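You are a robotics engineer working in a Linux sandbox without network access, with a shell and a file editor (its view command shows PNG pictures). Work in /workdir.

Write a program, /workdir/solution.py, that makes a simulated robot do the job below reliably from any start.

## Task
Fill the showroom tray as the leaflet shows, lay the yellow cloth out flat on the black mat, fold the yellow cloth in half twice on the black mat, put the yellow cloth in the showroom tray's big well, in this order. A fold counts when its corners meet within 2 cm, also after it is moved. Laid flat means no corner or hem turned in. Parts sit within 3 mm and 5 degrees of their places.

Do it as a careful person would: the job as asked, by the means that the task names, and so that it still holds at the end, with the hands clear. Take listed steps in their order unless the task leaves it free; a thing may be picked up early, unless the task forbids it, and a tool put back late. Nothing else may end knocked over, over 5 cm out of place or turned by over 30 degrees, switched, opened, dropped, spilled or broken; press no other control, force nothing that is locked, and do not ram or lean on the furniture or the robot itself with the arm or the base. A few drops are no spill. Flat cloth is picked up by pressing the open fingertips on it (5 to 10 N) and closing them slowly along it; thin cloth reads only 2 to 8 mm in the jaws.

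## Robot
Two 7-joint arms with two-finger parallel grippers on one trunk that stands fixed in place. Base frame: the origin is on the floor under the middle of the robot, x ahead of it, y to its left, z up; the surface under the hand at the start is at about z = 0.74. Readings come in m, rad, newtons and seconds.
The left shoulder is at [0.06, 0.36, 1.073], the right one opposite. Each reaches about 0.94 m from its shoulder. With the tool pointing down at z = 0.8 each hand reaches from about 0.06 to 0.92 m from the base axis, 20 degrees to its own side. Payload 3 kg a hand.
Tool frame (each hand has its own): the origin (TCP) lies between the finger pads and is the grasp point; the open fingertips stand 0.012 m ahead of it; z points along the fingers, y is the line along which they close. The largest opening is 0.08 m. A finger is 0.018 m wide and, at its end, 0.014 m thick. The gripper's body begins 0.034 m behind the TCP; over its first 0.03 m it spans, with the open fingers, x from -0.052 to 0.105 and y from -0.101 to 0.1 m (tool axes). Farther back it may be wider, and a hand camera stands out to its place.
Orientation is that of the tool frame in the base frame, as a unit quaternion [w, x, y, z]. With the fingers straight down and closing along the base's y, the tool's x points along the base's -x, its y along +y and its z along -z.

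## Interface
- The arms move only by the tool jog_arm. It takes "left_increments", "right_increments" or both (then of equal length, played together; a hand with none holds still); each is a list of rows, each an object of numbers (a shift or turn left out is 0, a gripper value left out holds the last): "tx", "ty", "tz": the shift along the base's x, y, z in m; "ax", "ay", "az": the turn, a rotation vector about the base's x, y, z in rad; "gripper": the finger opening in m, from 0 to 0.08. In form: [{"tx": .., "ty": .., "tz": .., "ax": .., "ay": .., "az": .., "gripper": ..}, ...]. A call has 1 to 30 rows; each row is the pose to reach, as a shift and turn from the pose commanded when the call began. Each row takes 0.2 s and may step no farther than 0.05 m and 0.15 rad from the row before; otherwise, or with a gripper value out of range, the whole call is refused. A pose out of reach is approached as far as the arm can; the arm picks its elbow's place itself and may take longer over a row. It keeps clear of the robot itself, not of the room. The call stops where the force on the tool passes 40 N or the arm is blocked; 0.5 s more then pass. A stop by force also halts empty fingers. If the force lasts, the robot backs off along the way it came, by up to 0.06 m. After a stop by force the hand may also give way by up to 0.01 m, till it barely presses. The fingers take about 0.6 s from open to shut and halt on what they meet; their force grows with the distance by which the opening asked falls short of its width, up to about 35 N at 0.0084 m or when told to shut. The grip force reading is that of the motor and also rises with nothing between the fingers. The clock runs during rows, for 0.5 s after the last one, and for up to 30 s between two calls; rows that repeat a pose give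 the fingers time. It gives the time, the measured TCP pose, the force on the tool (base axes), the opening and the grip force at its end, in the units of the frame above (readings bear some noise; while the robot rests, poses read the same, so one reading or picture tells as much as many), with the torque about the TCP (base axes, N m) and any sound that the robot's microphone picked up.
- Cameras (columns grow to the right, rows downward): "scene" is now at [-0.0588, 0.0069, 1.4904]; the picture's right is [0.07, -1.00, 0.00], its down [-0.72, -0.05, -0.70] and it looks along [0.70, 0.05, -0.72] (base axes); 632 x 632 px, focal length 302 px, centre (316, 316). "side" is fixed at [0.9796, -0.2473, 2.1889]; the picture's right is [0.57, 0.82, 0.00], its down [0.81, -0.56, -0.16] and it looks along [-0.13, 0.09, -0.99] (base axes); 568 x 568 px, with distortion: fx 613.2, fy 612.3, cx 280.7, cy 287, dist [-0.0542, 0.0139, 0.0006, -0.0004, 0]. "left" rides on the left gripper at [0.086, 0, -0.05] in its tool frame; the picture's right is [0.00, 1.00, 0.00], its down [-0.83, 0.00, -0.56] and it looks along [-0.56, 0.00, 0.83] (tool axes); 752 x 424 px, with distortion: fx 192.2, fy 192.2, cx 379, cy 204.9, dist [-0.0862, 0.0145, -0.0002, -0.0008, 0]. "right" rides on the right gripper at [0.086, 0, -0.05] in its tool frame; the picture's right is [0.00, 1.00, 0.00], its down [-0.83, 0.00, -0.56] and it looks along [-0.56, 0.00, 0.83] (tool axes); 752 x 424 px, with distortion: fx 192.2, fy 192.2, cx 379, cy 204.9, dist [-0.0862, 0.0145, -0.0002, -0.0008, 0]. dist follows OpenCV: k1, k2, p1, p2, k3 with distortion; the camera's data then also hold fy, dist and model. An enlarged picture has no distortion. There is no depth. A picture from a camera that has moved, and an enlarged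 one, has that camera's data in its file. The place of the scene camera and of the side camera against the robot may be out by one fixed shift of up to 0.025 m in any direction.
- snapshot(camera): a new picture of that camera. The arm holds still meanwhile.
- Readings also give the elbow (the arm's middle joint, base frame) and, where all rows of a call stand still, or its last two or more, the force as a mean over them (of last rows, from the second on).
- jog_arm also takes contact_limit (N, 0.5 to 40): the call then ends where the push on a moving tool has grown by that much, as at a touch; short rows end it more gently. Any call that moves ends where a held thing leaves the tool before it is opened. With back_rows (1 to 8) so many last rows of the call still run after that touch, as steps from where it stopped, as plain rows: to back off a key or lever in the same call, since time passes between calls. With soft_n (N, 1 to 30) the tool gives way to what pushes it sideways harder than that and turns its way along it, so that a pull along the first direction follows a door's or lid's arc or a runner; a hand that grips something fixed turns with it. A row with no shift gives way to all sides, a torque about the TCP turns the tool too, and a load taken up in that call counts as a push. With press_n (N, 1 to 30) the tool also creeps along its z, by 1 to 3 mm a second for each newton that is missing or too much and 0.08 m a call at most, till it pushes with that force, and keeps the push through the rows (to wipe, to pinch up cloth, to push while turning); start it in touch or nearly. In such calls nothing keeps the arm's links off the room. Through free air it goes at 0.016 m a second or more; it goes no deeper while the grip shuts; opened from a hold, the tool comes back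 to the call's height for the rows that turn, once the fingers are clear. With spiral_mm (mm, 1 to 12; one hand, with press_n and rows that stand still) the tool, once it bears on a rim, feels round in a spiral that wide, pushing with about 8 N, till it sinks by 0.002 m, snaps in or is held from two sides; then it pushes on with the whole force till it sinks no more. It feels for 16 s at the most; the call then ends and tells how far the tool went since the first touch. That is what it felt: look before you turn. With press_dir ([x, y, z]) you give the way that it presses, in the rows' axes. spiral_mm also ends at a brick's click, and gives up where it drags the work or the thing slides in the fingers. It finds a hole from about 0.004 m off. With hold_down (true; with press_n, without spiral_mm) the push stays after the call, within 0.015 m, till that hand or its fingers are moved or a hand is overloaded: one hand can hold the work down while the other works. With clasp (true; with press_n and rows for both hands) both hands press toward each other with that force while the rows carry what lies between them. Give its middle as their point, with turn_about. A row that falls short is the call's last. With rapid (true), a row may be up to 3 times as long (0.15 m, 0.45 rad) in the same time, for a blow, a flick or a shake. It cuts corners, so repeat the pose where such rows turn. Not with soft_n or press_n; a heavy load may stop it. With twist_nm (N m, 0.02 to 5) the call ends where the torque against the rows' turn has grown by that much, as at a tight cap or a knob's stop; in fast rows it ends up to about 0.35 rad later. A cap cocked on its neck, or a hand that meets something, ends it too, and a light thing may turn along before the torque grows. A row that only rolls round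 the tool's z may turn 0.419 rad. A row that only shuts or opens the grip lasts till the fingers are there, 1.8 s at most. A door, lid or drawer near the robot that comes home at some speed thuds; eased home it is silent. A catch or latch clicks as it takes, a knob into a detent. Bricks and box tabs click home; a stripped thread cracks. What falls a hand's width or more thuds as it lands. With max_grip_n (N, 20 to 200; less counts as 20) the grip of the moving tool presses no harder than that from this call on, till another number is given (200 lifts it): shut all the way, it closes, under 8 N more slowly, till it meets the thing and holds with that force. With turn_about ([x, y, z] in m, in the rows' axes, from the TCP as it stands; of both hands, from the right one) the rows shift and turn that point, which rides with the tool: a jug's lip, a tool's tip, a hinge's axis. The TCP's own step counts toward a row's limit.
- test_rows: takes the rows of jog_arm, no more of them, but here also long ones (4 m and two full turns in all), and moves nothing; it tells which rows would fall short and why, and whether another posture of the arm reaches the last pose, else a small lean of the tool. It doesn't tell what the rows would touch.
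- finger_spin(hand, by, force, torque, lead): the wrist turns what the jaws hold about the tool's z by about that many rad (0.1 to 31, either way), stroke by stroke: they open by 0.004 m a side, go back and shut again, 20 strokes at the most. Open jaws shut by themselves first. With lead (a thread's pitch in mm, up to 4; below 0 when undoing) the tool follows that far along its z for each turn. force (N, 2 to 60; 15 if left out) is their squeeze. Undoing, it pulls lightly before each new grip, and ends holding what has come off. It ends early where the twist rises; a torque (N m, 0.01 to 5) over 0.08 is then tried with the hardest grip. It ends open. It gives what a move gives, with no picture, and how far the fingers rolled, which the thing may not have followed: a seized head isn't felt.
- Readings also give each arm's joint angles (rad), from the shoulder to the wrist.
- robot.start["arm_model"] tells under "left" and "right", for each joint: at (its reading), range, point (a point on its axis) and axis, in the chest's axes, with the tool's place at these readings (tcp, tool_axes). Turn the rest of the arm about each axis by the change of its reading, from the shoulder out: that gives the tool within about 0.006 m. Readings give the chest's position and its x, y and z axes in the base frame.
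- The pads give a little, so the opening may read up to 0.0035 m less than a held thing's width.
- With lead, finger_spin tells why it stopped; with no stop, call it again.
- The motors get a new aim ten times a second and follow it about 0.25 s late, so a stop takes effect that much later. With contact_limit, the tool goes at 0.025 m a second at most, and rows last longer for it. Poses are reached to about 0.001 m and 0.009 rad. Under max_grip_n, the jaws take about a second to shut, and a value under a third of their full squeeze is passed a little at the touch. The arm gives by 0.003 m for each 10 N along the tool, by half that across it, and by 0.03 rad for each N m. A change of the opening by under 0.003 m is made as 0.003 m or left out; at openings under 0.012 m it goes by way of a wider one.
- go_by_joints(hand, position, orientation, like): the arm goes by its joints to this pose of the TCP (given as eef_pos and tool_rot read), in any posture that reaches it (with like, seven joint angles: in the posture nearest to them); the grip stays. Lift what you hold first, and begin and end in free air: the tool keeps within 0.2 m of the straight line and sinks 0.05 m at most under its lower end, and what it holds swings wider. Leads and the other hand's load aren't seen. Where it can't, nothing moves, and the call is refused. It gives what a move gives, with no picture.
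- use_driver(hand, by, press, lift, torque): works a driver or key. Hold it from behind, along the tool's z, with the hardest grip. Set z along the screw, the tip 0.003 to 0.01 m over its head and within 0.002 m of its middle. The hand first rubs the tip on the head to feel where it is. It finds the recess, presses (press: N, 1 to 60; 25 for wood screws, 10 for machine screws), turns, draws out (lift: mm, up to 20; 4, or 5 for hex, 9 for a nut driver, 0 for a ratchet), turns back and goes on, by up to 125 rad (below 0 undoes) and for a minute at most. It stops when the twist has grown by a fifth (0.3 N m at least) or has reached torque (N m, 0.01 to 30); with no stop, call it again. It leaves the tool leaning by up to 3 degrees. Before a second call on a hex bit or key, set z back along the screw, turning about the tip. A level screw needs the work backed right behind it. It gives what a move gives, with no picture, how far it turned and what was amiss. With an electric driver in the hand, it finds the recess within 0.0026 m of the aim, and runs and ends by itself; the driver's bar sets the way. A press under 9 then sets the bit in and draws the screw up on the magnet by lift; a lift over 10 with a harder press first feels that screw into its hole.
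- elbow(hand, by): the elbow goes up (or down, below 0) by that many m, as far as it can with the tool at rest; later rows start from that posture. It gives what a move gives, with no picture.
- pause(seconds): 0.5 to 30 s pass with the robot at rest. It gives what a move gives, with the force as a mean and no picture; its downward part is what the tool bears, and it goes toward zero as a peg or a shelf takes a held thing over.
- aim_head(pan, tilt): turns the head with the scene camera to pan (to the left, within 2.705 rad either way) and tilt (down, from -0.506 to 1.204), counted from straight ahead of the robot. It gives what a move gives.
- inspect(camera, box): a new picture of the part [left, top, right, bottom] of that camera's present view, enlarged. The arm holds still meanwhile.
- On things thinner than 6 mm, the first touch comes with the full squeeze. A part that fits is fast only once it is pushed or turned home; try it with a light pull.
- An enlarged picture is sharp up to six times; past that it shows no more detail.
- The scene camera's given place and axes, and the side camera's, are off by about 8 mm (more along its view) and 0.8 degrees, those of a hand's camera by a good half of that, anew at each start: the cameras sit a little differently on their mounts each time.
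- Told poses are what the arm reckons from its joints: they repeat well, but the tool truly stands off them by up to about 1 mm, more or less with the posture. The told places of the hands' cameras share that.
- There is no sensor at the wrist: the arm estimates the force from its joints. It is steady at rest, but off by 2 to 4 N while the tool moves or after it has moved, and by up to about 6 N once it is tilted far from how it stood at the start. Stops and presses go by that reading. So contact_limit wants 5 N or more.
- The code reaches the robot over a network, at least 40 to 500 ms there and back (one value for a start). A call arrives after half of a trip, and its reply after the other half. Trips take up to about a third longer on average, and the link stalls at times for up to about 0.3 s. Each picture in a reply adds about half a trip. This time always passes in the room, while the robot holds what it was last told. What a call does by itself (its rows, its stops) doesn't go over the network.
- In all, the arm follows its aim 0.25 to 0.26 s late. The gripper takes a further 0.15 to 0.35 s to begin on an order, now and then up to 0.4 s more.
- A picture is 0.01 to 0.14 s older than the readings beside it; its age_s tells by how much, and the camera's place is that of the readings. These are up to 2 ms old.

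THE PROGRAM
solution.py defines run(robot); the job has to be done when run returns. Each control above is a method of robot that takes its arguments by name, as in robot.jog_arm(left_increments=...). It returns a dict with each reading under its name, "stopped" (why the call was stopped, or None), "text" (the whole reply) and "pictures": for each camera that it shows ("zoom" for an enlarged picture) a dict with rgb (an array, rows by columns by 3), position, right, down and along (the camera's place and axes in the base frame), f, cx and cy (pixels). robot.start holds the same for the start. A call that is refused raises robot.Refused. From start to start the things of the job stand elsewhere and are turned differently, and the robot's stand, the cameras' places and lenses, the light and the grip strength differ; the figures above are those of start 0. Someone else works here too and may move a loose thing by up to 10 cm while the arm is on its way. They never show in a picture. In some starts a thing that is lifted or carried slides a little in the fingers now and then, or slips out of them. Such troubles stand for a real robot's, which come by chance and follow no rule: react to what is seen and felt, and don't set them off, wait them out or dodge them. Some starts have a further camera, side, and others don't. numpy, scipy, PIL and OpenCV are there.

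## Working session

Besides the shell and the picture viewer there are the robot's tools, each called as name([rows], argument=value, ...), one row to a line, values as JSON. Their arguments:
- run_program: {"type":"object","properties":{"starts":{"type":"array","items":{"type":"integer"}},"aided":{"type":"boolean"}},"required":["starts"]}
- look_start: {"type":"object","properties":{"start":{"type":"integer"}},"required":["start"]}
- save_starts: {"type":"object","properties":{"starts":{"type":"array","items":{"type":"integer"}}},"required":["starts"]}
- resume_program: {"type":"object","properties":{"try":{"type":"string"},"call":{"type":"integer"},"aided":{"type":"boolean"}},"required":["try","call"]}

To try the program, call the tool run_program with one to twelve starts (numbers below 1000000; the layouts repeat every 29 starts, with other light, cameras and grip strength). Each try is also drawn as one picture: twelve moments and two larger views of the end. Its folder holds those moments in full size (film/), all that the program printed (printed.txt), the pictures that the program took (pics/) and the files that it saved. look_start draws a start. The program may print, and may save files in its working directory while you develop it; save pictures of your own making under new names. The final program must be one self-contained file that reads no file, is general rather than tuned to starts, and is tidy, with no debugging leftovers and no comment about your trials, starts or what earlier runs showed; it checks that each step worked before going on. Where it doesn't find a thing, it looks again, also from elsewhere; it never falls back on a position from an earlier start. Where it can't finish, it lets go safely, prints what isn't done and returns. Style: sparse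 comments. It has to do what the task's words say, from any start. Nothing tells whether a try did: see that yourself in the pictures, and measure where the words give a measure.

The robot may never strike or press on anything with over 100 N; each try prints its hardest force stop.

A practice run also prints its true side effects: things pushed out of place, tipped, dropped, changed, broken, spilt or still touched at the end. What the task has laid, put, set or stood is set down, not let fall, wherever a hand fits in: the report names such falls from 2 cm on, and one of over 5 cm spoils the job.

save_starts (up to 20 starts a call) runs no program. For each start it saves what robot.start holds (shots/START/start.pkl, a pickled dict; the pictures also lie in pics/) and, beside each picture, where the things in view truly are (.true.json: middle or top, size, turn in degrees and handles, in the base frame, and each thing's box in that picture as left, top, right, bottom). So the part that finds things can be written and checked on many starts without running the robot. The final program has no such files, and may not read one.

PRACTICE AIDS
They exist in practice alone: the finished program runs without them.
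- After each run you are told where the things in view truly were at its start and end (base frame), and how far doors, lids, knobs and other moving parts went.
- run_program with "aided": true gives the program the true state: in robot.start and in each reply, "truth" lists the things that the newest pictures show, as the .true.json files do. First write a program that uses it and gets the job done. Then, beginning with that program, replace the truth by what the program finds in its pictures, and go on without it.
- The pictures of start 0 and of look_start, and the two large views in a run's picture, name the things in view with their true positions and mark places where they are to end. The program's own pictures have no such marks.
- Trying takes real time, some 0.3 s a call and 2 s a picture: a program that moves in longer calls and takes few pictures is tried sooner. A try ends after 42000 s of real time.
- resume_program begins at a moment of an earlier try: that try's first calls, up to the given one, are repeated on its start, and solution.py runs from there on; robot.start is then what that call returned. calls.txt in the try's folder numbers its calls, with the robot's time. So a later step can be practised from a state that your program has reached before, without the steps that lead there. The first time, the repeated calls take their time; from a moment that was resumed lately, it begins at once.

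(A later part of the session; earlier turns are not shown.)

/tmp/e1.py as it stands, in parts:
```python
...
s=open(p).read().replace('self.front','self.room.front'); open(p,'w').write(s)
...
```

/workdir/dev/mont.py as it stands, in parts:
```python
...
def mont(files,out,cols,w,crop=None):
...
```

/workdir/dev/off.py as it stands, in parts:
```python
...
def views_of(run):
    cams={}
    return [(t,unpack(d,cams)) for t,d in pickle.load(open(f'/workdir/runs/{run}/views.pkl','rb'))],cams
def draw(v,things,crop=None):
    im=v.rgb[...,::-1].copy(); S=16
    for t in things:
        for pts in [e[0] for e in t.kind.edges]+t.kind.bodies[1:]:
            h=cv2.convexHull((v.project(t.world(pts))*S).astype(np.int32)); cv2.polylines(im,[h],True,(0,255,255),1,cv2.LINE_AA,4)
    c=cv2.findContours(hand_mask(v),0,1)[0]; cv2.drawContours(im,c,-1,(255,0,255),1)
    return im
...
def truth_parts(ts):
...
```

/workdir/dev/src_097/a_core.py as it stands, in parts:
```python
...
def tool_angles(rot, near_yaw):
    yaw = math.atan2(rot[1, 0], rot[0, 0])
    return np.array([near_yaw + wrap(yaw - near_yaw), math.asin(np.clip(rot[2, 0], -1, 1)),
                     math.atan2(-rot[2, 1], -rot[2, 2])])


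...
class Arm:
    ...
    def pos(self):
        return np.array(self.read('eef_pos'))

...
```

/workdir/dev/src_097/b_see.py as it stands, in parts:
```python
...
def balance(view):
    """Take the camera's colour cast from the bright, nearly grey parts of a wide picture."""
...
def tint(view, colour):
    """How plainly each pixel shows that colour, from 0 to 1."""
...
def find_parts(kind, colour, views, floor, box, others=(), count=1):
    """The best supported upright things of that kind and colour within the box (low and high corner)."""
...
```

```bash
cd /workdir && cat src/b_see.py
```

```text
# ---------------------------------------------------------------- colours

# hue, hue tolerance, and the saturations over which a pixel comes to count
COLOURS = {'red': (0, 11, 0.2, 0.5), 'orange': (25, 12, 0.2, 0.55), 'yellow': (51, 15, 0.14, 0.42),
           'green': (130, 35, 0.14, 0.42), 'purple': (272, 24, 0.18, 0.45),
           'blue': (216, 33, 0.03, 0.14), 'sky': (203, 33, 0.03, 0.14)}


def ramp(v, low, high):
    return np.clip((v - low) / (high - low), 0, 1)


def balance(view):
    """Take the camera's colour cast from the bright, nearly grey parts of a wide picture."""
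    rgb = cv2.blur(view.rgb, (5, 5))[::3, ::3].reshape(-1, 3).astype(float)
    top = rgb.max(1)
    grey = rgb[(np.ptp(rgb, axis=1) < 0.22 * top) & (top < 250)]
    grey = grey[grey.sum(1) >= np.percentile(grey.sum(1), 60)]
    view.camera.gain = 1 / np.median(grey / grey.mean(1, keepdims=True), axis=0)


def tint(view, colour):
    """How plainly each pixel shows that colour, from 0 to 1."""
    if 'hsv' not in view.tints:
        rgb = cv2.GaussianBlur(view.rgb.astype(np.float32), (0, 0), 0.6) * (view.camera.gain / 255)
        view.tints['hsv'] = cv2.split(cv2.cvtColor(rgb.astype(np.float32), cv2.COLOR_RGB2HSV))
    if colour not in view.tints:
        h, s, v = view.tints['hsv']
        if colour == 'dark':
            plain = -0.6 * np.log(v + 0.03)
        else:
            hue, spread, low, high = COLOURS[colour]
            near = ramp(np.abs(wrap(h - hue, 360)), 1.3 * spread, 0.7 * spread)
            pale = colour in ('blue', 'sky')
            plain = ramp(near * s * v, low, high) if pale else near * ramp(s, low, high) * ramp(v, 0.07, 0.16)
        view.tints[colour] = plain.astype(np.float32)
    return view.tints[colour]


def sample(image, pixels):
    pixels = np.asarray(pixels, np.float32)
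    flat = pixels.reshape(-1, pixels.shape[-2], 2)
    values = cv2.remap(image, flat[..., 0], flat[..., 1], cv2.INTER_LINEAR, borderMode=cv2.BORDER_REPLICATE)
    return values.reshape(pixels.shape[:-1] + image.shape[2:])


# ---------------------------------------------------------------- shapes

def outline(hx, hy, radius):
    turns = np.linspace(0, math.pi / 2, 9 if radius else 1)
    return np.array([np.array([hx - radius, hy - radius]) * sign + radius * along(t + k * math.pi / 2)
                     for k, sign in enumerate(((1, 1), (-1, 1), (-1, -1), (1, -1))) for t in turns])


def solid(hx, hy, radius, levels, centre=(0, 0)):
    """Corner points of a convex solid, from its outline and (height, inset) pairs."""
    return np.array([at(p + centre, z) for z, inset in levels
                     for p in outline(hx - inset, hy - inset, max(radius - inset, 0))])


def rim_distance(xy, half, radius):
    """Signed distance from a rounded rectangle about the origin."""
    q = np.abs(xy) - (np.asarray(half)[:2] - radius)
    return np.linalg.norm(np.maximum(q, 0), axis=-1) + np.minimum(q.max(-1), 0) - radius


def skin(half, radius):
    """Points over the surface of an upright prism."""
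    loop = outline(half[0], half[1], radius)
    loop = np.r_[loop, loop[:1]]
    run = np.r_[0, np.cumsum(np.linalg.norm(np.diff(loop, axis=0), axis=1))]
    steps = np.r_[np.arange(0, run[-1], 0.005), run[:-1] if not radius else []]
    rim = np.stack([np.interp(steps, run, loop[:, k]) for k in range(2)], -1)
    levels = np.linspace(-half[2], half[2], 2 + int(half[2] / 0.008))
    return np.array([at(p, z) for z in levels for p in rim] + [at(p, half[2]) for p in np.r_[rim[::3] / 2, [[0, 0]]]])


class Kind:
    """Its edges are outlines of coloured areas: (corner points, colour, side of the colour, what covers them)."""

    def __init__(self, name, half, radius, bodies, edges):
        self.name, self.half, self.radius = name, np.array(half), radius
        self.bodies, self.edges = bodies, edges
        self.round, self.tall = radius == half[0], half[2] > 0.01
        self.rim = min(0.8 * half[2], 0.014)
        self.skin = skin(half, radius)


def disc(radius, levels):
    return solid(radius, radius, radius, levels)


PACK_BODY = solid(0.019, 0.011, 0.0018, [(-0.032, 0.001), (-0.031, 0), (0.031, 0), (0.032, 0.001)])
WATCH_BODY = solid(0.0159, 0.0189, 0.0075, [(-0.0055, 0.0005), (-0.005, 0), (0.004, 0), (0.0055, 0.001)])
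WATCH_FACE = solid(0.0139, 0.0169, 0.0055, [(0.0055, 0)])
CHARGER_BODY = disc(0.0168, [(-0.0065, 0.0005), (-0.006, 0), (0.006, 0), (0.0065, 0.0005)])
CHARGER_DOT = disc(0.0044, [(0.0065, 0)])
BOTTLE_FOOT = disc(0.0139, [(-0.04, 0.001), (-0.039, 0), (-0.026, 0)])
BOTTLE_LABEL = disc(0.0142, [(-0.026, 0), (0.003, 0)])
BOTTLE_SHOULDER = disc(0.0139, [(0.003, 0), (0.012, 0), (0.015, 0.002), (0.018, 0.006)])
BOTTLE_CAP = disc(0.0095, [(0.018, 0), (0.038, 0), (0.04, 0.002)])

PACK = Kind('strap pack', (0.019, 0.011, 0.032), 0, [PACK_BODY], [(PACK_BODY, None, 1, [])])
WATCH = Kind('watch head', (0.016, 0.019, 0.0055), 0.0075, [WATCH_BODY],
             [(WATCH_BODY, None, 1, []), (WATCH_FACE, None, -1, [])])
CHARGER = Kind('charger', (0.017, 0.017, 0.0065), 0.017, [CHARGER_BODY],
               [(CHARGER_BODY, None, 1, []), (CHARGER_DOT, None, -1, [])])
BOTTLE = Kind('bottle', (0.014, 0.014, 0.04), 0.014, [np.r_[BOTTLE_FOOT, BOTTLE_SHOULDER], BOTTLE_CAP],
              [(BOTTLE_FOOT, None, 1, [BOTTLE_LABEL, BOTTLE_SHOULDER]), (BOTTLE_SHOULDER, None, 1, [BOTTLE_CAP])])

SIXTHS, QUARTER = np.arange(12) * math.pi / 6, math.pi / 2
# how a tall part may rest: its tip, its yaws, and where along it the colour is seen
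POSTURES = {PACK: [(tip, SIXTHS[:6], 0) for tip in ((0, 0, 0), (QUARTER, 0, 0), (0, QUARTER, 0))],
            BOTTLE: [((0, 0, 0), [0], 0)] + [((QUARTER, 0, 0), SIXTHS, z) for z in (-0.012, 0.004, -0.026)]}
LEANS = {PACK: [(tip, SIXTHS, 0) for tip in ((0.7, 0, 0), (0, 0.7, 0))], BOTTLE: [((0.8, 0, 0), SIXTHS, -0.012)]}

# The tray's frame has its origin on the floor of the big well, with the rings ahead.
ORDER = ('red', 'orange', 'purple', 'green')
POCKETS = {colour: np.array([0.132, -0.133 + 0.062 * k]) for k, colour in enumerate(ORDER)}
SLOTS = {colour: np.array([0.068 - 0.044 * k, -0.1355]) for k, colour in enumerate(ORDER)}
RINGS = [np.array([0.21, 0.06 - 0.05 * k]) for k in range(5)]
TRAY_FLOOR, PLATE_MIDDLE, PLATE_HALF = 0.008, np.array([0.0815, -0.04]), (0.1685, 0.128)
FLOORS = {colour: (solid(0.015, 0.012, 0, [(0, 0)], POCKETS[colour]), colour, 1, []) for colour in ORDER}
SLOT_WALLS = [solid(*half, 0, [(0, 0), (0.014, 0)], side * np.array(middle)) for side in (-1, 1)
              for half, middle in (((0.0015, 0.023), (0.0135, 0)), ((0.015, 0.0015), (0, 0.0215)))]
LABELS = {colour: (solid(0.0092, 0.016, 0, [(0, 0)], slot), colour, 1, SLOT_WALLS + at(slot, 0))
          for colour, slot in SLOTS.items()}
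PLATE = (solid(*PLATE_HALF, 0, [(-TRAY_FLOOR, 0), (0, 0)], PLATE_MIDDLE), 'dark', 1,
         [solid(0.092, 0.094, 0, [(-TRAY_FLOOR, 0), (0.022, 0)])])
MAT = Kind('mat', (0.18, 0.18, 0), 0, [], [(solid(0.18, 0.18, 0, [(0, 0)]), 'dark', 1, [])])


def tray_kind(edges):
    return Kind('tray', (*PLATE_HALF, 0), 0, [], list(edges))


class Thing:
    def __init__(self, kind, colour, pos, yaw=0.0):
        self.kind, self.colour = kind, colour
        self.pos, self.rot = np.array(pos, float), rot_z(yaw)
        self.support = self.sunk = 0.0
        self.placed = self.button_known = False

    def __str__(self):
        return f'{self.colour} {self.kind.name}' if self.colour in ORDER else self.kind.name

    @property
    def yaw(self):
        return heading(self.rot[:, 0])

    @property
    def fallen(self):
        return self.rot[2, 2] < 0.98

    @property
    def lowest(self):
        return self.world(self.kind.bodies[0])[:, 2].min()

    def rest(self, rot, floor):
        """Turn the thing and put it on a floor of this height."""
        self.rot = rot
        self.pos[2] += floor - self.lowest
        return self

    def world(self, points):
        return self.pos + np.asarray(points) @ self.rot.T


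def finger(opening, side):
    inner = opening / 2
    return np.array([[x * half, side * (inner + y), z] for x in (-1, 1) for z, half, near, far in
                     ((TIP, 0.009, 0, 0.014), (-0.008, 0.0105, 0, 0.018), (-0.034, 0.0105, 0.004, 0.028))
                     for y in (near, far)])


PALM = cube([-0.009, 0, -0.08], [0.043, 0.101, 0.046])
LENS = cube([0.068, 0, -0.06], [0.037, 0.028, 0.026])


def paint(mask, view, points, grow=0):
    hull = cv2.convexHull(np.clip(view.project(points), -4000, 4000).round().astype(np.int32))
    cv2.fillConvexPoly(mask, hull, 1)
    if grow:
        cv2.polylines(mask, [hull], True, 1, 2 * grow)


def hand_mask(view):
    """The pixels that the grippers hide."""
    if 'hands' not in view.tints:
        mask = np.zeros(view.rgb.shape[:2], np.uint8)
        for name, (pos, rot, width) in view.hands.items():
            if name == view.camera.name:
                pieces = [cube([-0.012, 0, -0.058], [0.04, 0.101, 0.026])]
            else:
                pieces = [PALM, LENS, cube([0, 0, -0.22], [0.07, 0.07, 0.12])]
            for piece in pieces + [finger(width, 1), finger(width, -1)]:
                points = pos + piece @ rot.T
                depth = (points - view.eye) @ view.pose()[1][:, 2]
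                if depth.min() > 0:
                    paint(mask, view, points, math.ceil(0.0008 * view.focal[0] / max(depth.mean(), 0.06)))
        view.tints['hands'] = mask
    return view.tints['hands']


def hidden_mask(view, thing, others):
    mask = hand_mask(view).copy()
    far = norm((thing.pos - view.eye)[:2])
    for other in others:
        if other is not thing and (norm((other.pos - view.eye)[:2]) < far or other.pos[2] > thing.pos[2] + 0.015):
            for body in other.kind.bodies:
                paint(mask, view, other.world(body), 2)
    return mask


# ---------------------------------------------------------------- fitting shapes to pictures

def find_edges(view, thing, others, reach):
    """Points on the thing's outlines, their normals, and how many pixels off the picture shows them."""
    hidden, found = hidden_mask(view, thing, others), []
    for corners, colour, sense, covers in thing.kind.edges:
        mask = hidden.copy()
        for cover in covers:
            paint(mask, view, thing.world(cover), 1)
        points = thing.world(corners)
        depth = (points.mean(0) - view.eye) @ view.pose()[1][:, 2]
        pixels = view.project(points)
        if depth < 0.03 or not view.sees(pixels).any():
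            continue
        scale = view.focal[0] / depth
        hull = cv2.convexHull(pixels.astype(np.float32), returnPoints=False)[:, 0]
        loop = np.r_[hull, hull[0]]
        sides = np.diff(pixels[loop], axis=0)
        run = np.r_[0, np.cumsum(np.linalg.norm(sides, axis=1))]
        steps = np.arange(0.5, run[-1], max(2.0, 0.002 * scale))
        side = np.searchsorted(run, steps) - 1
        points = np.stack([np.interp(steps, run, points[loop, k]) for k in range(3)], -1)
        normals = np.c_[sides[side, 1], -sides[side, 0]] / np.diff(run)[side, None]
        pixels = view.project(points)
        spots = np.clip(pixels.round().astype(int), 0, view.size - 1)
        open_ = view.sees(pixels, 3) & (mask[spots[:, 1], spots[:, 0]] == 0) & (points[:, 2] > thing.sunk)
        if not open_.any():
            continue
        points, normals, pixels = points[open_], normals[open_], pixels[open_]
        span, flank = math.ceil(max(reach * scale, 2.5)), int(np.clip(0.0007 * scale, 2, 5))
        offsets = np.arange(-span - flank, span + flank + 1)
        lines = sample(tint(view, colour or thing.colour), pixels[:, None] + offsets[:, None] * normals[:, None])
        weights = np.r_[np.linspace(0.6, 1, flank), 0, -np.linspace(1, 0.6, flank)]
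        drop = sense * ndimage.correlate1d(lines, weights / weights[:flank].sum(), axis=1)[:, flank:-flank]
        best = np.argmax(drop * (1 - 0.4 * np.linspace(-1, 1, 2 * span + 1) ** 2), axis=1)
        inner, rows = np.clip(best, 1, 2 * span - 1), np.arange(len(best))
        a, b, c = drop[rows, inner - 1], drop[rows, inner], drop[rows, inner + 1]
        miss = inner - span + np.clip(0.5 * (a - c) / np.minimum(a - 2 * b + c, -1e-6), -1, 1)
        found.append((points, normals, miss, ramp(b, 0.12, 0.35) * (best == inner), np.full(len(miss), scale)))
    return [np.concatenate(column) for column in zip(*found)]


ON_TABLE = np.array([0.02, 0.02, 3e-5, 1e-4, 1e-4, 0.3])
UPRIGHT = np.array([0.02, 0.02, 0.01, 1e-4, 1e-4, 0.3])
LOOSE = np.array([0.02, 0.02, 0.015, 0.3, 0.3, 0.3])
FIXED = np.full(6, 1e-4)


def fit(things, views, others=(), play=ON_TABLE, frame=np.eye(3), cameras=(), reaches=(0.005, 0.003, 0.002, 0.001)):
    """Move the things, and the mounts of these cameras, till their outlines match the pictures."""
    spreads = [play * [1, 1, 1, 1, 1, 1e-3 if t.kind.round and not t.fallen else 1] for t in things]
    spreads += [[0.005] * 3 + [0.01] * 3 if camera.arm else [0.015] * 3 + [0.02] * 3 for camera in cameras]
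    spread = np.concatenate(spreads)
    state = np.r_[np.zeros(6 * len(things)), *(camera.mount for camera in cameras)]
    for reach in reaches:
        normal, pull = np.diag(spread ** -2.0), -state / spread ** 2
        for k, thing in enumerate(things):
            seen = agreed = 0.0
            for view in views:
                edges = find_edges(view, thing, others, reach)
                if not edges:
                    continue
                points, normals, miss, weight, scale = edges
                here = view.project(points)
                slope = np.stack([((view.project(points + 1e-4 * axis) - here) * normals).sum(1) / 1e-4
                                  for axis in np.eye(3)], -1)
                rows = np.zeros((len(miss), len(state)))
                rows[:, 6 * k:6 * k + 6] = np.c_[slope @ frame, np.cross(points - thing.pos, slope) @ frame]
                if view.camera in cameras:
                    j, (eye, axes) = len(things) + cameras.index(view.camera), view.pose()
                    rows[:, 6 * j:6 * j + 6] = -np.c_[slope @ axes, np.cross(points - eye, slope) @ axes]
                sigma = 0.7 + 0.0003 * scale
                seen += len(miss)
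                agreed += (weight * (np.abs(miss) < 1.5 * sigma)).sum()
                weight = weight / (1 + (miss / np.maximum(0.6 * reach * scale, sigma)) ** 2) / sigma ** 2
                weight *= min(1, 16 / len(miss))
                normal += rows.T @ (rows * weight[:, None])
                pull += rows.T @ (miss * weight)
            thing.support = agreed / (seen + 15)
        step = np.linalg.solve(normal, pull)
        state += step
        for thing, change in zip(things, step.reshape(-1, 6)):
            thing.pos = thing.pos + frame @ change[:3]
            thing.rot = rot_vec(frame @ change[3:]) @ thing.rot
        for camera, mount in zip(cameras, state.reshape(-1, 6)[len(things):]):
            camera.mount = mount.copy()
            for view in views:
                view.tints.pop('hands', None)


def find_tray(view, table, kind):
    """The tray, from the row of four coloured pockets."""
    spots = {}
    for colour in ORDER:
        count, _, stats, centres = cv2.connectedComponentsWithStats((tint(view, colour) > 0.5).astype(np.uint8))
        centres = centres[1:][stats[1:, cv2.CC_STAT_AREA] >= 12]
        if not len(centres):
            return None
        spots[colour] = view.on_plane(centres, table + TRAY_FLOOR)[:, :2]
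    trays = []
    for red, green in itertools.product(spots['red'], spots['green']):
        between = [np.linalg.norm(spots[ORDER[k]] - (red + (green - red) * k / 3), axis=1).min() for k in (1, 2)]
        if abs(norm(green - red) - 0.186) < 0.02 and max(between) < 0.008:
            yaw = heading(green - red) - math.pi / 2
            origin = at((red + green) / 2, table + TRAY_FLOOR) - rot_z(yaw) @ at((POCKETS['red'] + POCKETS['green']) / 2, 0)
            trays.append(Thing(kind, None, origin, yaw))
            fit(trays[-1:], [view], play=UPRIGHT, reaches=(0.008, 0.005, 0.003, 0.002, 0.001))
    return max((tray for tray in trays if tray.support > 0.5), key=lambda tray: tray.support, default=None)


def mesh(low, high, cell):
    return np.stack(np.meshgrid(*(np.arange(a, b, cell) for a, b in zip(low, high)), indexing='ij'), -1)


def find_mat(views, tray, table):
    """The dark square beside the tray."""
    cell = 0.005
    grid = mesh(tray.pos[:2] + [-0.3, 0.1], tray.pos[:2] + [0.5, 1.0], cell)
    plan = sample(tint(views[0], 'dark'), views[0].project(np.dstack([grid, np.full(grid.shape[:2], table)])))
    gap = rim_distance(np.stack(np.mgrid[-42:43, -42:43], -1) * cell @ tray.rot[:2, :2], MAT.half, 0)
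    inside, around = (gap < 0) & (gap > -0.025), (gap > 0) & (gap < 0.025)
    score = cv2.filter2D(plan, -1, inside / inside.sum() - around / around.sum())
    mat = Thing(MAT, None, at(grid[np.unravel_index(np.argmax(score), score.shape)], table + 0.002), tray.yaw)
    fit([mat], views, reaches=(0.015, 0.01, 0.006, 0.004, 0.003))
    return mat if mat.support > 0.4 else None


def postures(choices, middle):
    rots = [(rot_z(yaw) @ rot_vec(tip), z) for tip, turns, z in choices for yaw in turns]
    return [(middle - z * rot[:2, 2], rot) for rot, z in rots]


def best_fit(guesses, views, others, play=ON_TABLE, frame=np.eye(3)):
    for thing in guesses:
        reaches = (0.014, 0.009, 0.005, 0.003, 0.002, 0.001)[2 * (not thing.kind.tall):]
        fit([thing], views, others, play, frame, reaches=reaches)
        if thing.support > 0.72:
            break
    return max(guesses, key=lambda thing: thing.support)


def find_parts(kind, colour, views, floor, box, others=(), count=1):
    """The best supported upright things of that kind and colour within the box (low and high corner)."""
    cell = 0.0015
    grid = mesh(box[0] - 0.03, box[1] + 0.03, cell)
    heights = {PACK: (0.006, 0.03, 0.058), BOTTLE: (0.006, 0.05)}.get(kind, (2 * kind.half[2] - 0.001,))
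    total, seen = np.zeros(grid.shape[:2]), np.zeros(grid.shape[:2])
    for view, height in itertools.product(views, heights):
        pixels = view.project(np.dstack([grid, floor(grid) + height]))
        shown = view.sees(pixels) & (sample(hand_mask(view), pixels) == 0)
        total += sample(tint(view, colour), pixels) * shown
        seen += shown
    plan = (total / np.maximum(seen, len(heights))).astype(np.float32)
    offsets = (np.stack(np.mgrid[-22:23, -22:23], -1) * cell)
    yaws = [0.0] if kind.round else np.arange(0, math.pi, math.pi / 18)
    scores = []
    for yaw in yaws:
        gap = rim_distance(offsets @ rot_z(yaw)[:2, :2], kind.half, kind.radius)
        inside = (gap < 0) & (gap > (-0.003 if kind is WATCH else -1))
        around = (gap > 0.002) & (gap < 0.007) | (gap < -0.005) & ~inside
        scores.append(cv2.filter2D(plan, -1, inside / inside.sum() - (0.5 if kind.tall else 1) * around / around.sum()))
    score = np.max(scores, axis=0)
    score[(grid < box[0]).any(-1) | (grid > box[1]).any(-1)] = 0
    for other in others:
        score[np.linalg.norm(grid - other.pos[:2], axis=-1) < 0.02] = 0
    found = []
    for _ in range(count + 2):
        peak = np.unravel_index(np.argmax(score), score.shape)
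        if score[peak] < 0.08:
            break
        near = np.linalg.norm(grid - grid[peak], axis=-1)
        guesses = [(grid[peak], rot_z(yaws[np.argmax([s[peak] for s in scores])]))]
        middle = np.average(grid, axis=(0, 1), weights=plan ** 2 * (near < 0.06))
        guesses += postures(POSTURES.get(kind, []), middle)
        thing = best_fit([Thing(kind, colour, at(xy, 0)).rest(rot, floor(xy)) for xy, rot in guesses], views, others)
        thing.rest(thing.rot, floor(thing.pos[:2]))
        if kind.tall and thing.support < 0.65 and (plan * (near < 0.06)).sum() * cell ** 2 > 0.0005:
            guesses = [(thing.pos, thing.rot)] + guesses + postures(LEANS[kind], middle)
            leaning = best_fit([Thing(kind, colour, at(xy, 0)).rest(rot, floor(xy[:2]) + 0.01) for xy, rot in guesses],
                               views, others, LOOSE)
            if leaning.support > thing.support + 0.12 and leaning.lowest > floor(leaning.pos[:2]) - 0.012:
                thing = leaning
        score[near < 0.02] = 0
        if thing.support > 0.4 and all(norm(thing.pos - t.pos) > 0.02 for t in found):
            found.append(thing)
        if sum(t.support > 0.65 for t in found) >= count:
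            break
    return sorted(found, key=lambda t: -t.support)[:count]


def label_up(views, pack):
    """Turn a fallen pack's frame so that its z points to the end with the white strip."""
    strip, vote = lattice((-0.004, 0.004), [0.011], np.linspace(0.014, 0.024, 6)), 0.0
    for view, face in itertools.product(views, (-1, 1)):
        pixels = view.project(pack.world([strip * [1, face, end] for end in (1, -1)]))
        facing = face * unit(view.eye - pack.pos) @ pack.rot[:, 1]
        if facing > 0.15 and view.sees(pixels).all() and not sample(hand_mask(view), pixels).any():
            vote += facing * np.diff(sample(tint(view, pack.colour), pixels).mean(1))[0]
    if vote + 0.01 * pack.rot[2, 2] < 0:
        pack.rot = pack.rot @ rot_vec([math.pi, 0, 0])


def calibrate(camera, views, parts, floor):
    """Find a camera's mount error from parts whose places are known."""
    packs = [part for part in parts if part.kind is PACK]
    shifts = [pack.pos - seen.pos for pack in packs for seen in
              find_parts(PACK, pack.colour, views[:1], floor, (pack.pos[:2] - 0.06, pack.pos[:2] + 0.06))]
    if shifts:
        camera.mount[:3] += np.median(shifts, axis=0) @ views[0].told_rot
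    copies = [copy.copy(part) for part in parts]
    for used in (views[:1], views):
        fit(copies, used, copies, play=FIXED, cameras=[camera], reaches=(0.01, 0.007, 0.005, 0.003, 0.002, 0.001))
    return np.percentile([part.support for part in copies], 75) > 0.5


def button_side(view, watch, others):
    """+1 if the watch head's button is on its +x side, -1 if opposite, 0 if this view doesn't tell."""
    side = 1 if (view.eye - watch.pos) @ watch.rot[:, 0] > 0 else -1
    spot = np.array([[0, y, z] for y in (-0.001, 0, 0.001) for z in (-0.0012, -0.0004, 0.0004)])
    pixels = view.project(watch.world([(spot + [0.016, y, 0]) * [side, side, 1] for y in (0.007, -0.007, -0.001)]))
    if not view.sees(pixels, 2).all() or sample(hidden_mask(view, watch, others), pixels).any():
        return 0
    button, *plain = sample(tint(view, watch.colour), pixels).mean(1)
    if min(plain) < 0.4:
        return 0
    return side if button < 0.5 * min(plain) else -side if button > 0.8 * min(plain) else 0


def find_leaflet(views, tray, table):
    """A point on the leaning leaflet behind the tray and its normal, from where two views agree."""
    greys = [cv2.GaussianBlur(view.rgb.mean(-1).astype(np.float32), (0, 0), 0.008 * view.focal[0]) for view in views]
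    across, up = np.meshgrid(np.linspace(-0.1, 0.16, 50), np.linspace(0.02, 0.2, 30))

    def plane(p):
        return at(tray.world([p[0], 0, 0]), table), rot_z(tray.yaw + p[1]) @ rot_vec([0, p[2], 0])

    def discord(p):
        foot, axes = plane(p)
        pixels = [view.project(foot + across[..., None] * axes[:, 1] + up[..., None] * axes[:, 2]) for view in views]
        shown = np.all([view.sees(px) & (sample(hand_mask(view), px) == 0) for view, px in zip(views, pixels)], axis=0)
        if shown.sum() < 400:
            return 0.0
        return -np.corrcoef([sample(grey, px)[shown] for grey, px in zip(greys, pixels)])[0, 1]

    guess = min(itertools.product(np.arange(0.26, 0.42, 0.01), np.arange(-0.24, 0.25, 0.06), (0.35, 0.5)), key=discord)
    best = optimize.minimize(discord, guess, method='Nelder-Mead')
    foot, axes = plane(best.x)
    return (foot, -axes[:, 0]) if best.fun < -0.8 else None
```

```bash
cd /workdir && cat > tmp/a.py <<'E'
from dev.off import *
vs,cams=views_of('101_start179')
for i,(t,v) in enumerate(vs): print(i,t,v.camera.name,np.round(v.eye,3), np.round(v.hands['right'][0],3), np.round(tool_angles(v.hands['right'][1],0),2))
v=vs[-1][1]
print([k for k in vars(v)])
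for t in vs[12][1].truth if hasattr(v,'truth') else vs[12][1].things: print(t['name'],t.get('centre'),t.get('yaw'),t.get('tilt'))
E
python3 tmp/a.py; cat runs/101_start179/printed.txt | head; cat dev/mont.py
```

```text
0 find_tray/fill_tray@4 right [ 0.639 -0.333  1.056] [ 0.714 -0.33   0.994] [ 3.14  0.2  -0.  ]
1 find_tray/fill_tray@19 right [ 0.805 -0.321  0.924] [ 0.745 -0.304  0.85 ] [-0.31  0.4  -0.  ]
2 find_tray/fill_tray@21 right [ 0.684 -0.414  0.924] [ 0.625 -0.398  0.849] [-0.32  0.4  -0.  ]
3 find_tray/fill_tray@24 right [ 0.642 -0.477  0.924] [ 0.64  -0.402  0.862] [-1.58  0.2   0.  ]
4 find_tray/fill_tray@26 right [ 0.775 -0.441  0.925] [ 0.773 -0.356  0.88 ] [-1.58 -0.   -0.01]
5 find_tray/fill_tray@29 right [ 0.652 -0.323  0.924] [ 0.738 -0.322  0.879] [ 3.12 -0.    0.01]
6 find_tray/fill_tray@30 right [ 0.731 -0.326  0.922] [ 0.807 -0.324  0.861] [ 3.13  0.2  -0.  ]
7 find_tray/fill_tray@34 right [ 0.771 -0.222  0.924] [ 0.773 -0.308  0.88 ] [1.56 0.   0.  ]
8 find_tray/fill_tray@36 right [ 0.638 -0.355  0.923] [ 0.64  -0.43   0.862] [ 1.56  0.2  -0.  ]
9 find_leaflet/fill_tray@43 right [ 0.742 -0.387  1.024] [ 0.727 -0.344  0.939] [-1.3  0.6  0. ]
10 find_leaflet/fill_tray@44 right [ 0.742 -0.268  1.024] [ 0.727 -0.225  0.939] [-1.3   0.6  -0.01]
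11 look_down/look_over@46 right [ 0.813 -0.116  1.035] [ 0.787 -0.079  0.951] [-1.04  0.6  -0.  ]
12 look_down/look_over@47 right [0.792 0.035 1.037] [0.752 0.056 0.951] [-0.53  0.6   0.01]
13 look_down/look_over@48 right [0.692 0.055 1.037] [0.651 0.076 0.951] [-0.53  0.6   0.01]
14 look_down/look_over@50 right [0.593 0.046 1.036] [0.552 0.066 0.951] [-0.52  0.6  -0.  ]
15 look_down/look_over@52 right [ 0.612 -0.113  1.036] [ 0.572 -0.093  0.951] [-0.52  0.6  -0.  ]
16 look_down/look_over@56 right [ 0.622 -0.135  0.996] [ 0.56  -0.138  0.921] [-0.   0.4  0. ]
17 look_down/look_over@58 right [ 0.502 -0.066  0.997] [ 0.47  -0.069  0.906] [0.01 0.75 0.  ]
18 look_down/look_over@77 right [ 0.455 -0.231  0.995] [ 0.506 -0.175  0.934] [-2.35  0.2   0.  ]
19 look_down/look_over@82 right [ 0.712 -0.089  1.037] [ 0.709 -0.044  0.951] [-1.57  0.6  -0.01]
20 look_down/look_over@84 right [ 0.64  -0.289  1.036] [ 0.638 -0.242  0.951] [-1.57  0.6   0.01]
21 look_down/look_over@85 right [ 0.812 -0.308  1.037] [ 0.809 -0.263  0.951] [-1.57  0.6  -0.01]
22 look_down/look_over@87 right [ 0.711 -0.407  1.036] [ 0.708 -0.362  0.95 ] [-1.57  0.61  0.  ]
23 look_down/look_over@90 right [0.644 0.176 1.036] [0.602 0.195 0.952] [-0.51  0.6  -0.01]
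24 look_down/look_over@93 right [0.821 0.158 1.036] [0.777 0.144 0.95 ] [0.26 0.6  0.01]
25 look_down/look_over@99 left [0.738 0.317 1.042] [ 0.599 -0.345  0.981] [-0.33 -0.   -0.  ]
26 look_down/look_over@113 right [0.755 0.039 0.997] [0.694 0.037 0.922] [-0.   0.4 -0. ]
27 look_down/look_over@115 right [0.635 0.111 0.996] [0.603 0.108 0.905] [0.   0.75 0.  ]
28 look_down/look_over@117 right [ 0.634 -0.028  0.997] [ 0.602 -0.031  0.906] [ 0.    0.75 -0.  ]
['told_pos', 'told_rot', 'focal', 'centre', 'dist', 'size', 'hands', 'things', 'rgb', 'tints', 'camera', 'saved']
small cleaner bottle [0.69, 0.039, 0.78] -2.0 0
round watch charger [0.572, -0.066, 0.746] 121.0 0
green watch head [0.74, -0.127, 0.745] -86.0 0
green strap pack [0.686, -0.083, 0.772] 87.0 0
round watch charger [0.682, -0.016, 0.746] 125.0 0
purple watch head [0.629, -0.125, 0.745] 177.0 0
purple strap pack [0.841, 0.002, 0.772] -88.0 0
round watch charger [0.62, 0.021, 0.746] -17.0 0
orange watch head [0.558, -0.137, 0.745] -86.0 0
orange strap pack [0.775, -0.001, 0.772] 31.0 0
round watch charger [0.559, 0.064, 0.746] -28.0 0
red watch head [0.876, -0.127, 0.745] 87.0 0
red strap pack [0.812, -0.113, 0.772] 106.0 0
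yellow cloth [0.713, 0.288, 0.758] None None
black mat None -90.0 None
showroom tray's big well None -90.0 None
Trouble('not all parts were found')
import sys,cv2,numpy as np
def mont(files,out,cols,w,crop=None):
    ims=[]
    for f in files:
        im=cv2.imread(f) if isinstance(f,str) else f
        if crop: im=im[crop[1]:crop[3],crop[0]:crop[2]]
        h=int(im.shape[0]*w/im.shape[1]); ims.append(cv2.resize(im,(w,h),interpolation=cv2.INTER_AREA if w<im.shape[1] else cv2.INTER_CUBIC))
    H=max(i.shape[0] for i in ims)
    rows=(len(ims)+cols-1)//cols
    M=np.zeros((rows*H,cols*w,3),np.uint8)
    for k,i in enumerate(ims):
        M[k//cols*H:k//cols*H+i.shape[0],k%cols*w:k%cols*w+w]=i
    cv2.imwrite(out,M)
if __name__=='__main__':
    mont(sys.argv[4:],sys.argv[1],int(sys.argv[2]),int(sys.argv[3]))
```

View /workdir/runs/101_start179/film.png

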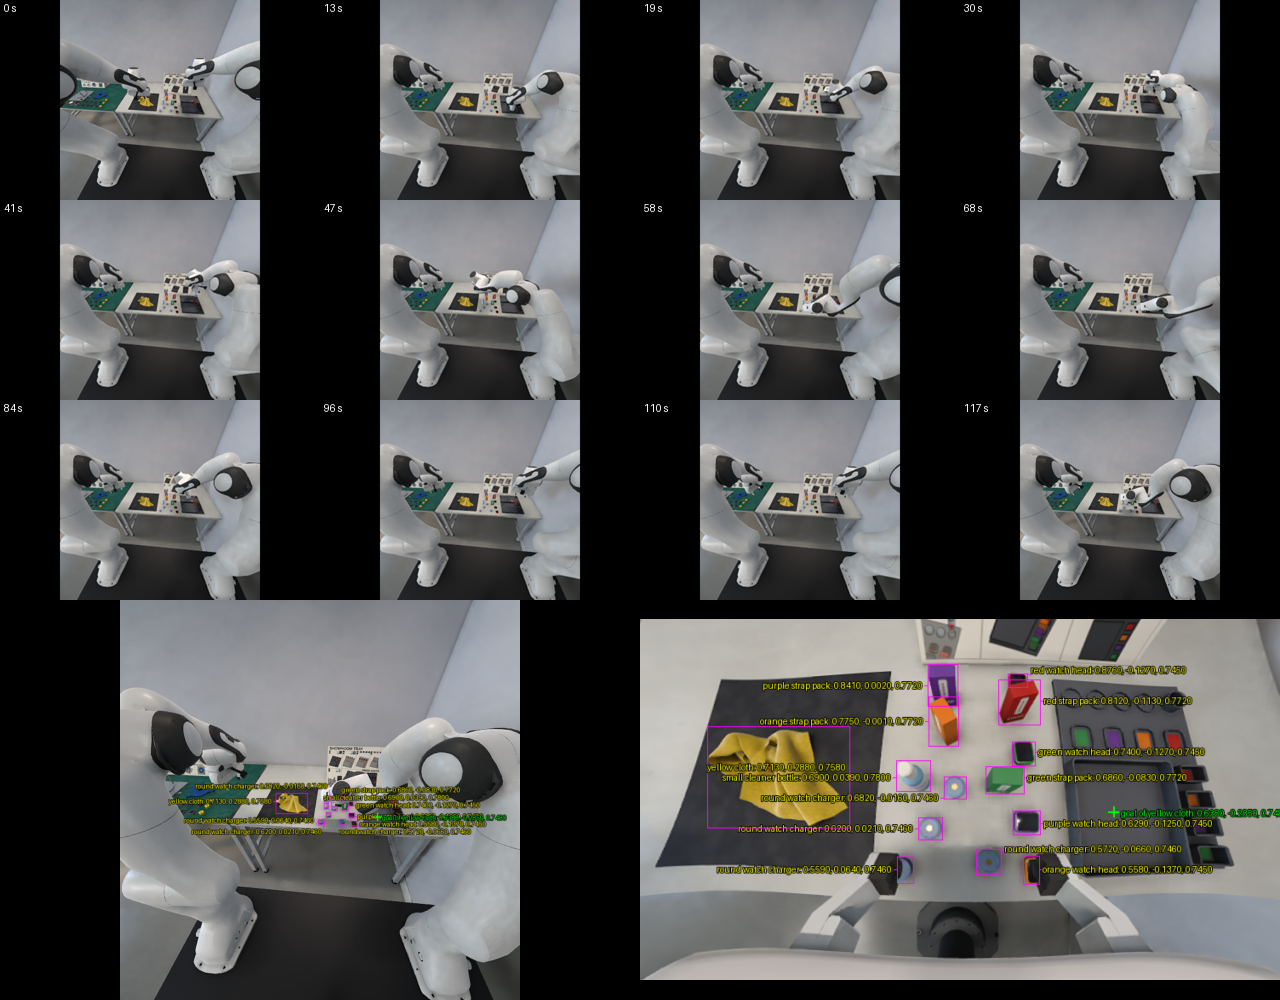

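```bash
cd /workdir && cat > tmp/a.py <<'E'
from dev.off import *
vs,cams=views_of('101_start179')
V=[v for t,v in vs]
print(cams['right'].gain,cams['right'].mount)
P=truth_parts(V[12].things)
floor=lambda xy:0.74+0*np.asarray(xy)[...,0]
for p in P:
    for name,views in (('wide',V[11:16]),('close',V[26:29])):
        f=find_parts(p.kind,p.colour,views,floor,(p.pos[:2]-0.03,p.pos[:2]+0.03),[q for q in P if q is not p])
        print(p,name,[(round(t.support,2),np.round((t.pos-p.pos)*1000,1),t.fallen) for t in f])
b=P[0]
ims=[]
for v in V[26:29]:
    ims+=[draw(v,[b]),cv2.cvtColor((tint(v,'sky')*255).astype(np.uint8),cv2.COLOR_GRAY2BGR)]
mont(ims,'tmp/m1.png',6,260)
E
python3 tmp/a.py; cat dev/dbg.py | head -70
```

```text
[0.8861 1.0597 1.0787] [-0.0009 -0.0029  0.0045  0.002  -0.0064 -0.0036]
bottle wide []
bottle close []
charger wide []
charger close []
green watch head wide [(np.float32(0.7), array([ 0.8, -0.1,  0. ]), np.False_)]
green watch head close []
green strap pack wide [(np.float32(0.75), array([ 0.6, -1.1,  0. ]), np.False_)]
green strap pack close [(np.float32(0.73), array([ 1.2, -1.7,  0. ]), np.False_)]
charger wide []
charger close []
purple watch head wide []
purple watch head close []
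purple strap pack wide []
purple strap pack close []
charger wide []
charger close []
orange watch head wide [(np.float32(0.5), array([ 0.4, -0.9,  0. ]), np.False_)]
orange watch head close []
orange strap pack wide [(np.float32(0.87), array([ 1.2, -0.9,  0. ]), np.False_)]
orange strap pack close [(np.float32(0.85), array([ 0.7, -1.2,  0. ]), np.False_)]
charger wide []
charger close []
red watch head wide [(np.float32(0.66), array([ 1.3, -0.9,  0. ]), np.False_)]
red watch head close []
red strap pack wide [(np.float32(0.84), array([ 0.5, -0.5,  0. ]), np.False_)]
red strap pack close []


# ---- practice helpers
import pickle
np.set_printoptions(precision=4, suppress=True, linewidth=170)
def truth(reply, name):
    return [t for t in reply.get('truth', []) if name in t['name']]
def say(tag, arm):
    print(tag, arm.rig.last['time_s'], arm.pos, np.round(arm.angles, 2), 'F', arm.read('ft_force'), 'w', arm.width, arm.rig.last['stopped'])
class Spy:
    """Keeps the newest truth."""
    def __init__(s, robot):
        s._r = robot; s.cloth = None; s.things = []; s.t = 0
        s._see(robot.start)
    def _see(s, r):
        if isinstance(r, dict) and r.get('time_s'): s.t = r['time_s']
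        if isinstance(r, dict) and r.get('truth') and r.get('pictures'):
            s.things = r['truth']
            c = truth(r, 'cloth')
            if c: s.cloth = c[0]
    def __getattr__(s, k):
        v = getattr(s._r, k)
        if k in ('start', 'Refused'): return v
        def f(**kw):
            r = v(**kw); s._see(r)
            if k in ('jog_arm', 'go_by_joints', 'elbow'):
                ex = [l for l in r['text'].split('\n') if not l.startswith(('left_', 'right_', 'time_s', 'chest', 'head pan', 'left joints allow', 'right joints allow', 'stops so far', 'hardest press'))]
                if ex: print('   [%s]' % r['time_s'], ' | '.join(ex)[:300])
            return r
        return f
    def own(s): return np.array(s.cloth['own_corners'])
    def tell(s, tag): print(tag, s.cloth['own_corners'], s.cloth['lies_open'], s.cloth['top_z'])
def pack_view(v, things=None):
    d = {k: x for k, x in vars(v).items() if k not in ('camera', 'tints', 'rgb', 'hidden')}
    d['png'] = cv2.imencode('.png', v.rgb)[1]; d['name'] = v.camera.name; d['mount'] = v.camera.mount.copy(); d['gain'] = v.camera.gain.copy(); d['things'] = things
    return d
```

View /workdir/tmp/m1.png

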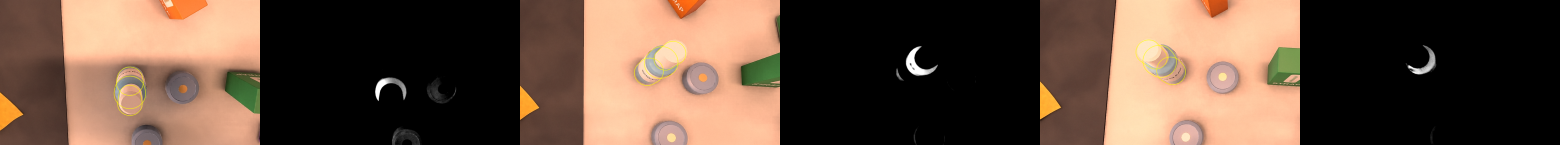

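```bash
cd /workdir && cat > tmp/a.py <<'E'
from dev.off import *
vs,cams=views_of('101_start179')
V=[v for t,v in vs]
ims=[cv2.imread('runs/101_start179/pics/000_%s.png'%c) for c in ('scene','left','right')]+[V[0].rgb[...,::-1].copy(),V[9].rgb[...,::-1].copy(),V[13].rgb[...,::-1].copy()]
mont(ims,'tmp/m1.png',3,450)
print(len(glob.glob('shots/*')), len(glob.glob('runs/*/views.pkl')))
E
python3 tmp/a.py
```

```text
29 143
```

View /workdir/tmp/m1.png

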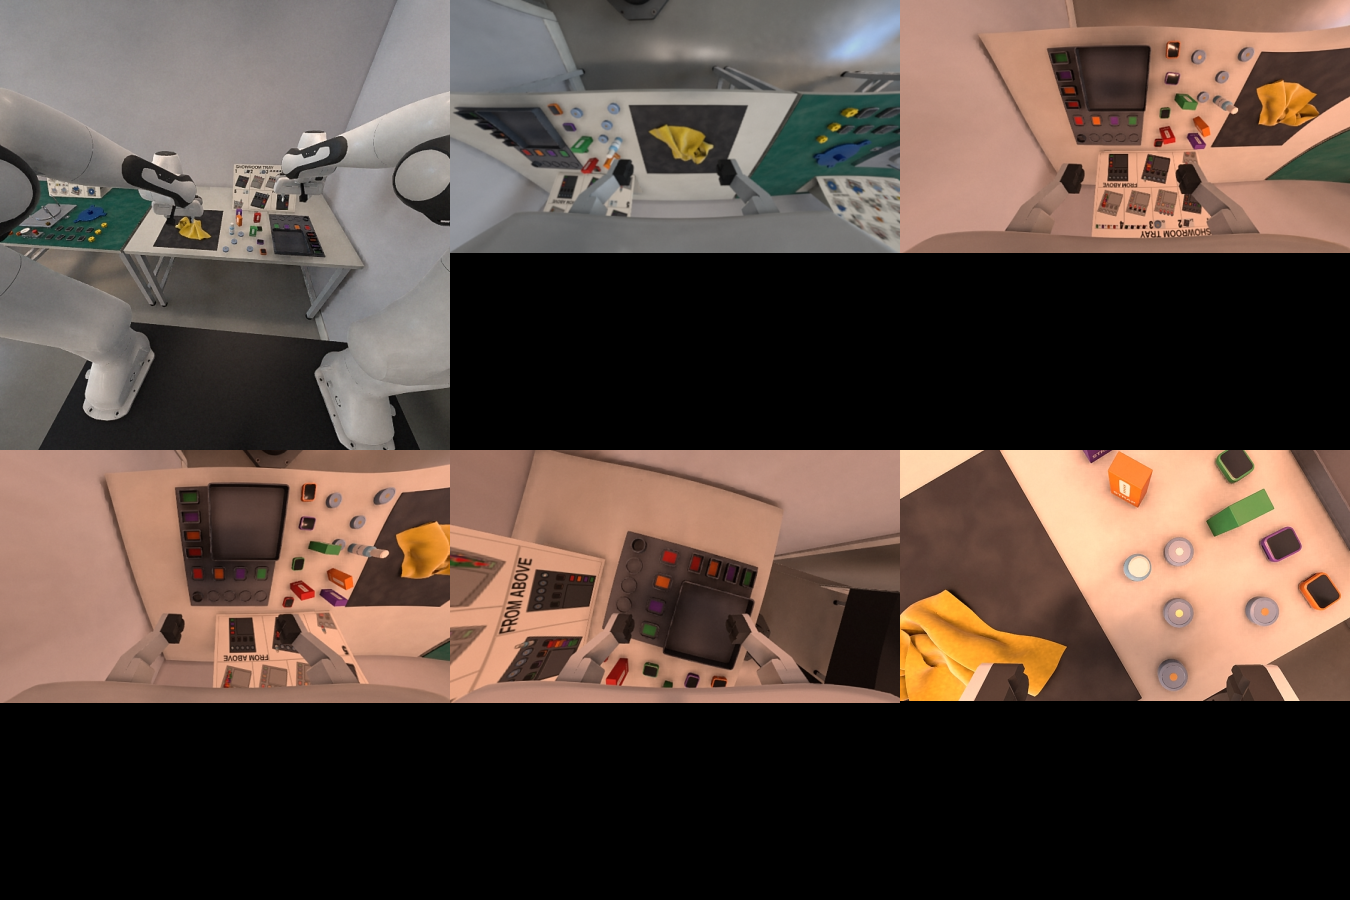

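```bash
cd /workdir && cat > tmp/e.py <<'E'
from dev.ed import sub
sub('src/b_see.py',('''    rgb = cv2.blur(view.rgb, (5, 5))[::3, ::3].reshape(-1, 3).astype(float)
    top = rgb.max(1)
    grey = rgb[(np.ptp(rgb, axis=1) < 0.22 * top) & (top < 250)]
    grey = grey[grey.sum(1) >= np.percentile(grey.sum(1), 60)]
''','''    rgb = cv2.blur(view.rgb, (5, 5))[::3, ::3].reshape(-1, 3) + 0.5
    even = rgb / np.median(rgb / rgb.mean(1, keepdims=True), axis=0)
    grey = rgb[(np.ptp(even, axis=1) < 0.22 * even.max(1)) & (rgb.max(1) < 250)]
    grey = grey[grey.sum(1) >= np.percentile(grey.sum(1), 60)]
'''))
E
PYTHONPATH=. python3 tmp/e.py; cat > tmp/a.py <<'E'
from dev.off import *
vs,cams=views_of('101_start179')
V=[v for t,v in vs]
balance(V[0])
print(cams['right'].gain,cams['right'].mount)
P=truth_parts(V[12].things)
floor=lambda xy:0.74+0*np.asarray(xy)[...,0]
for p in P:
    for name,views in (('wide',V[11:16]),):
        f=find_parts(p.kind,p.colour,views,floor,(p.pos[:2]-0.03,p.pos[:2]+0.03),[q for q in P if q is not p])
        print(p,name,[(round(float(t.support),2),np.round((t.pos-p.pos)*1000,1),bool(t.fallen)) for t in f])
b=P[0]
ims=[]
for v in V[13:14]+V[27:28]:
    ims+=[np.clip(v.rgb*v.camera.gain,0,255).astype(np.uint8)[...,::-1]]+[cv2.cvtColor((tint(v,c)*255).astype(np.uint8),cv2.COLOR_GRAY2BGR) for c in ('sky','blue','yellow')]
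mont(ims,'tmp/m1.png',4,380)
E
python3 tmp/a.py
```

```text
[0.7793 1.0641 1.293 ] [-0.0009 -0.0029  0.0045  0.002  -0.0064 -0.0036]
bottle wide [(0.83, array([ 0.9, -0.6,  0. ]), False)]
charger wide [(0.88, array([ 0.3, -0.5,  0. ]), False)]
green watch head wide [(0.78, array([ 0.8, -0.2,  0. ]), False)]
green strap pack wide [(0.9, array([ 0.7, -0.8,  0. ]), False)]
charger wide [(0.65, array([0.4, 0.3, 0. ]), False)]
purple watch head wide [(0.83, array([ 0.7, -0.7,  0. ]), False)]
purple strap pack wide [(0.77, array([1.7, 0.1, 0. ]), False)]
charger wide [(0.79, array([ 0.1, -0.3,  0. ]), False)]
orange watch head wide [(0.66, array([ 0.6, -1. ,  0. ]), False)]
orange strap pack wide [(0.94, array([ 1.2, -0.9,  0. ]), False)]
charger wide [(0.88, array([ 0.1, -0.5,  0. ]), False)]
red watch head wide [(0.64, array([ 1.2, -1.2,  0. ]), False)]
red strap pack wide [(0.84, array([ 0.4, -0.6,  0. ]), False)]
```

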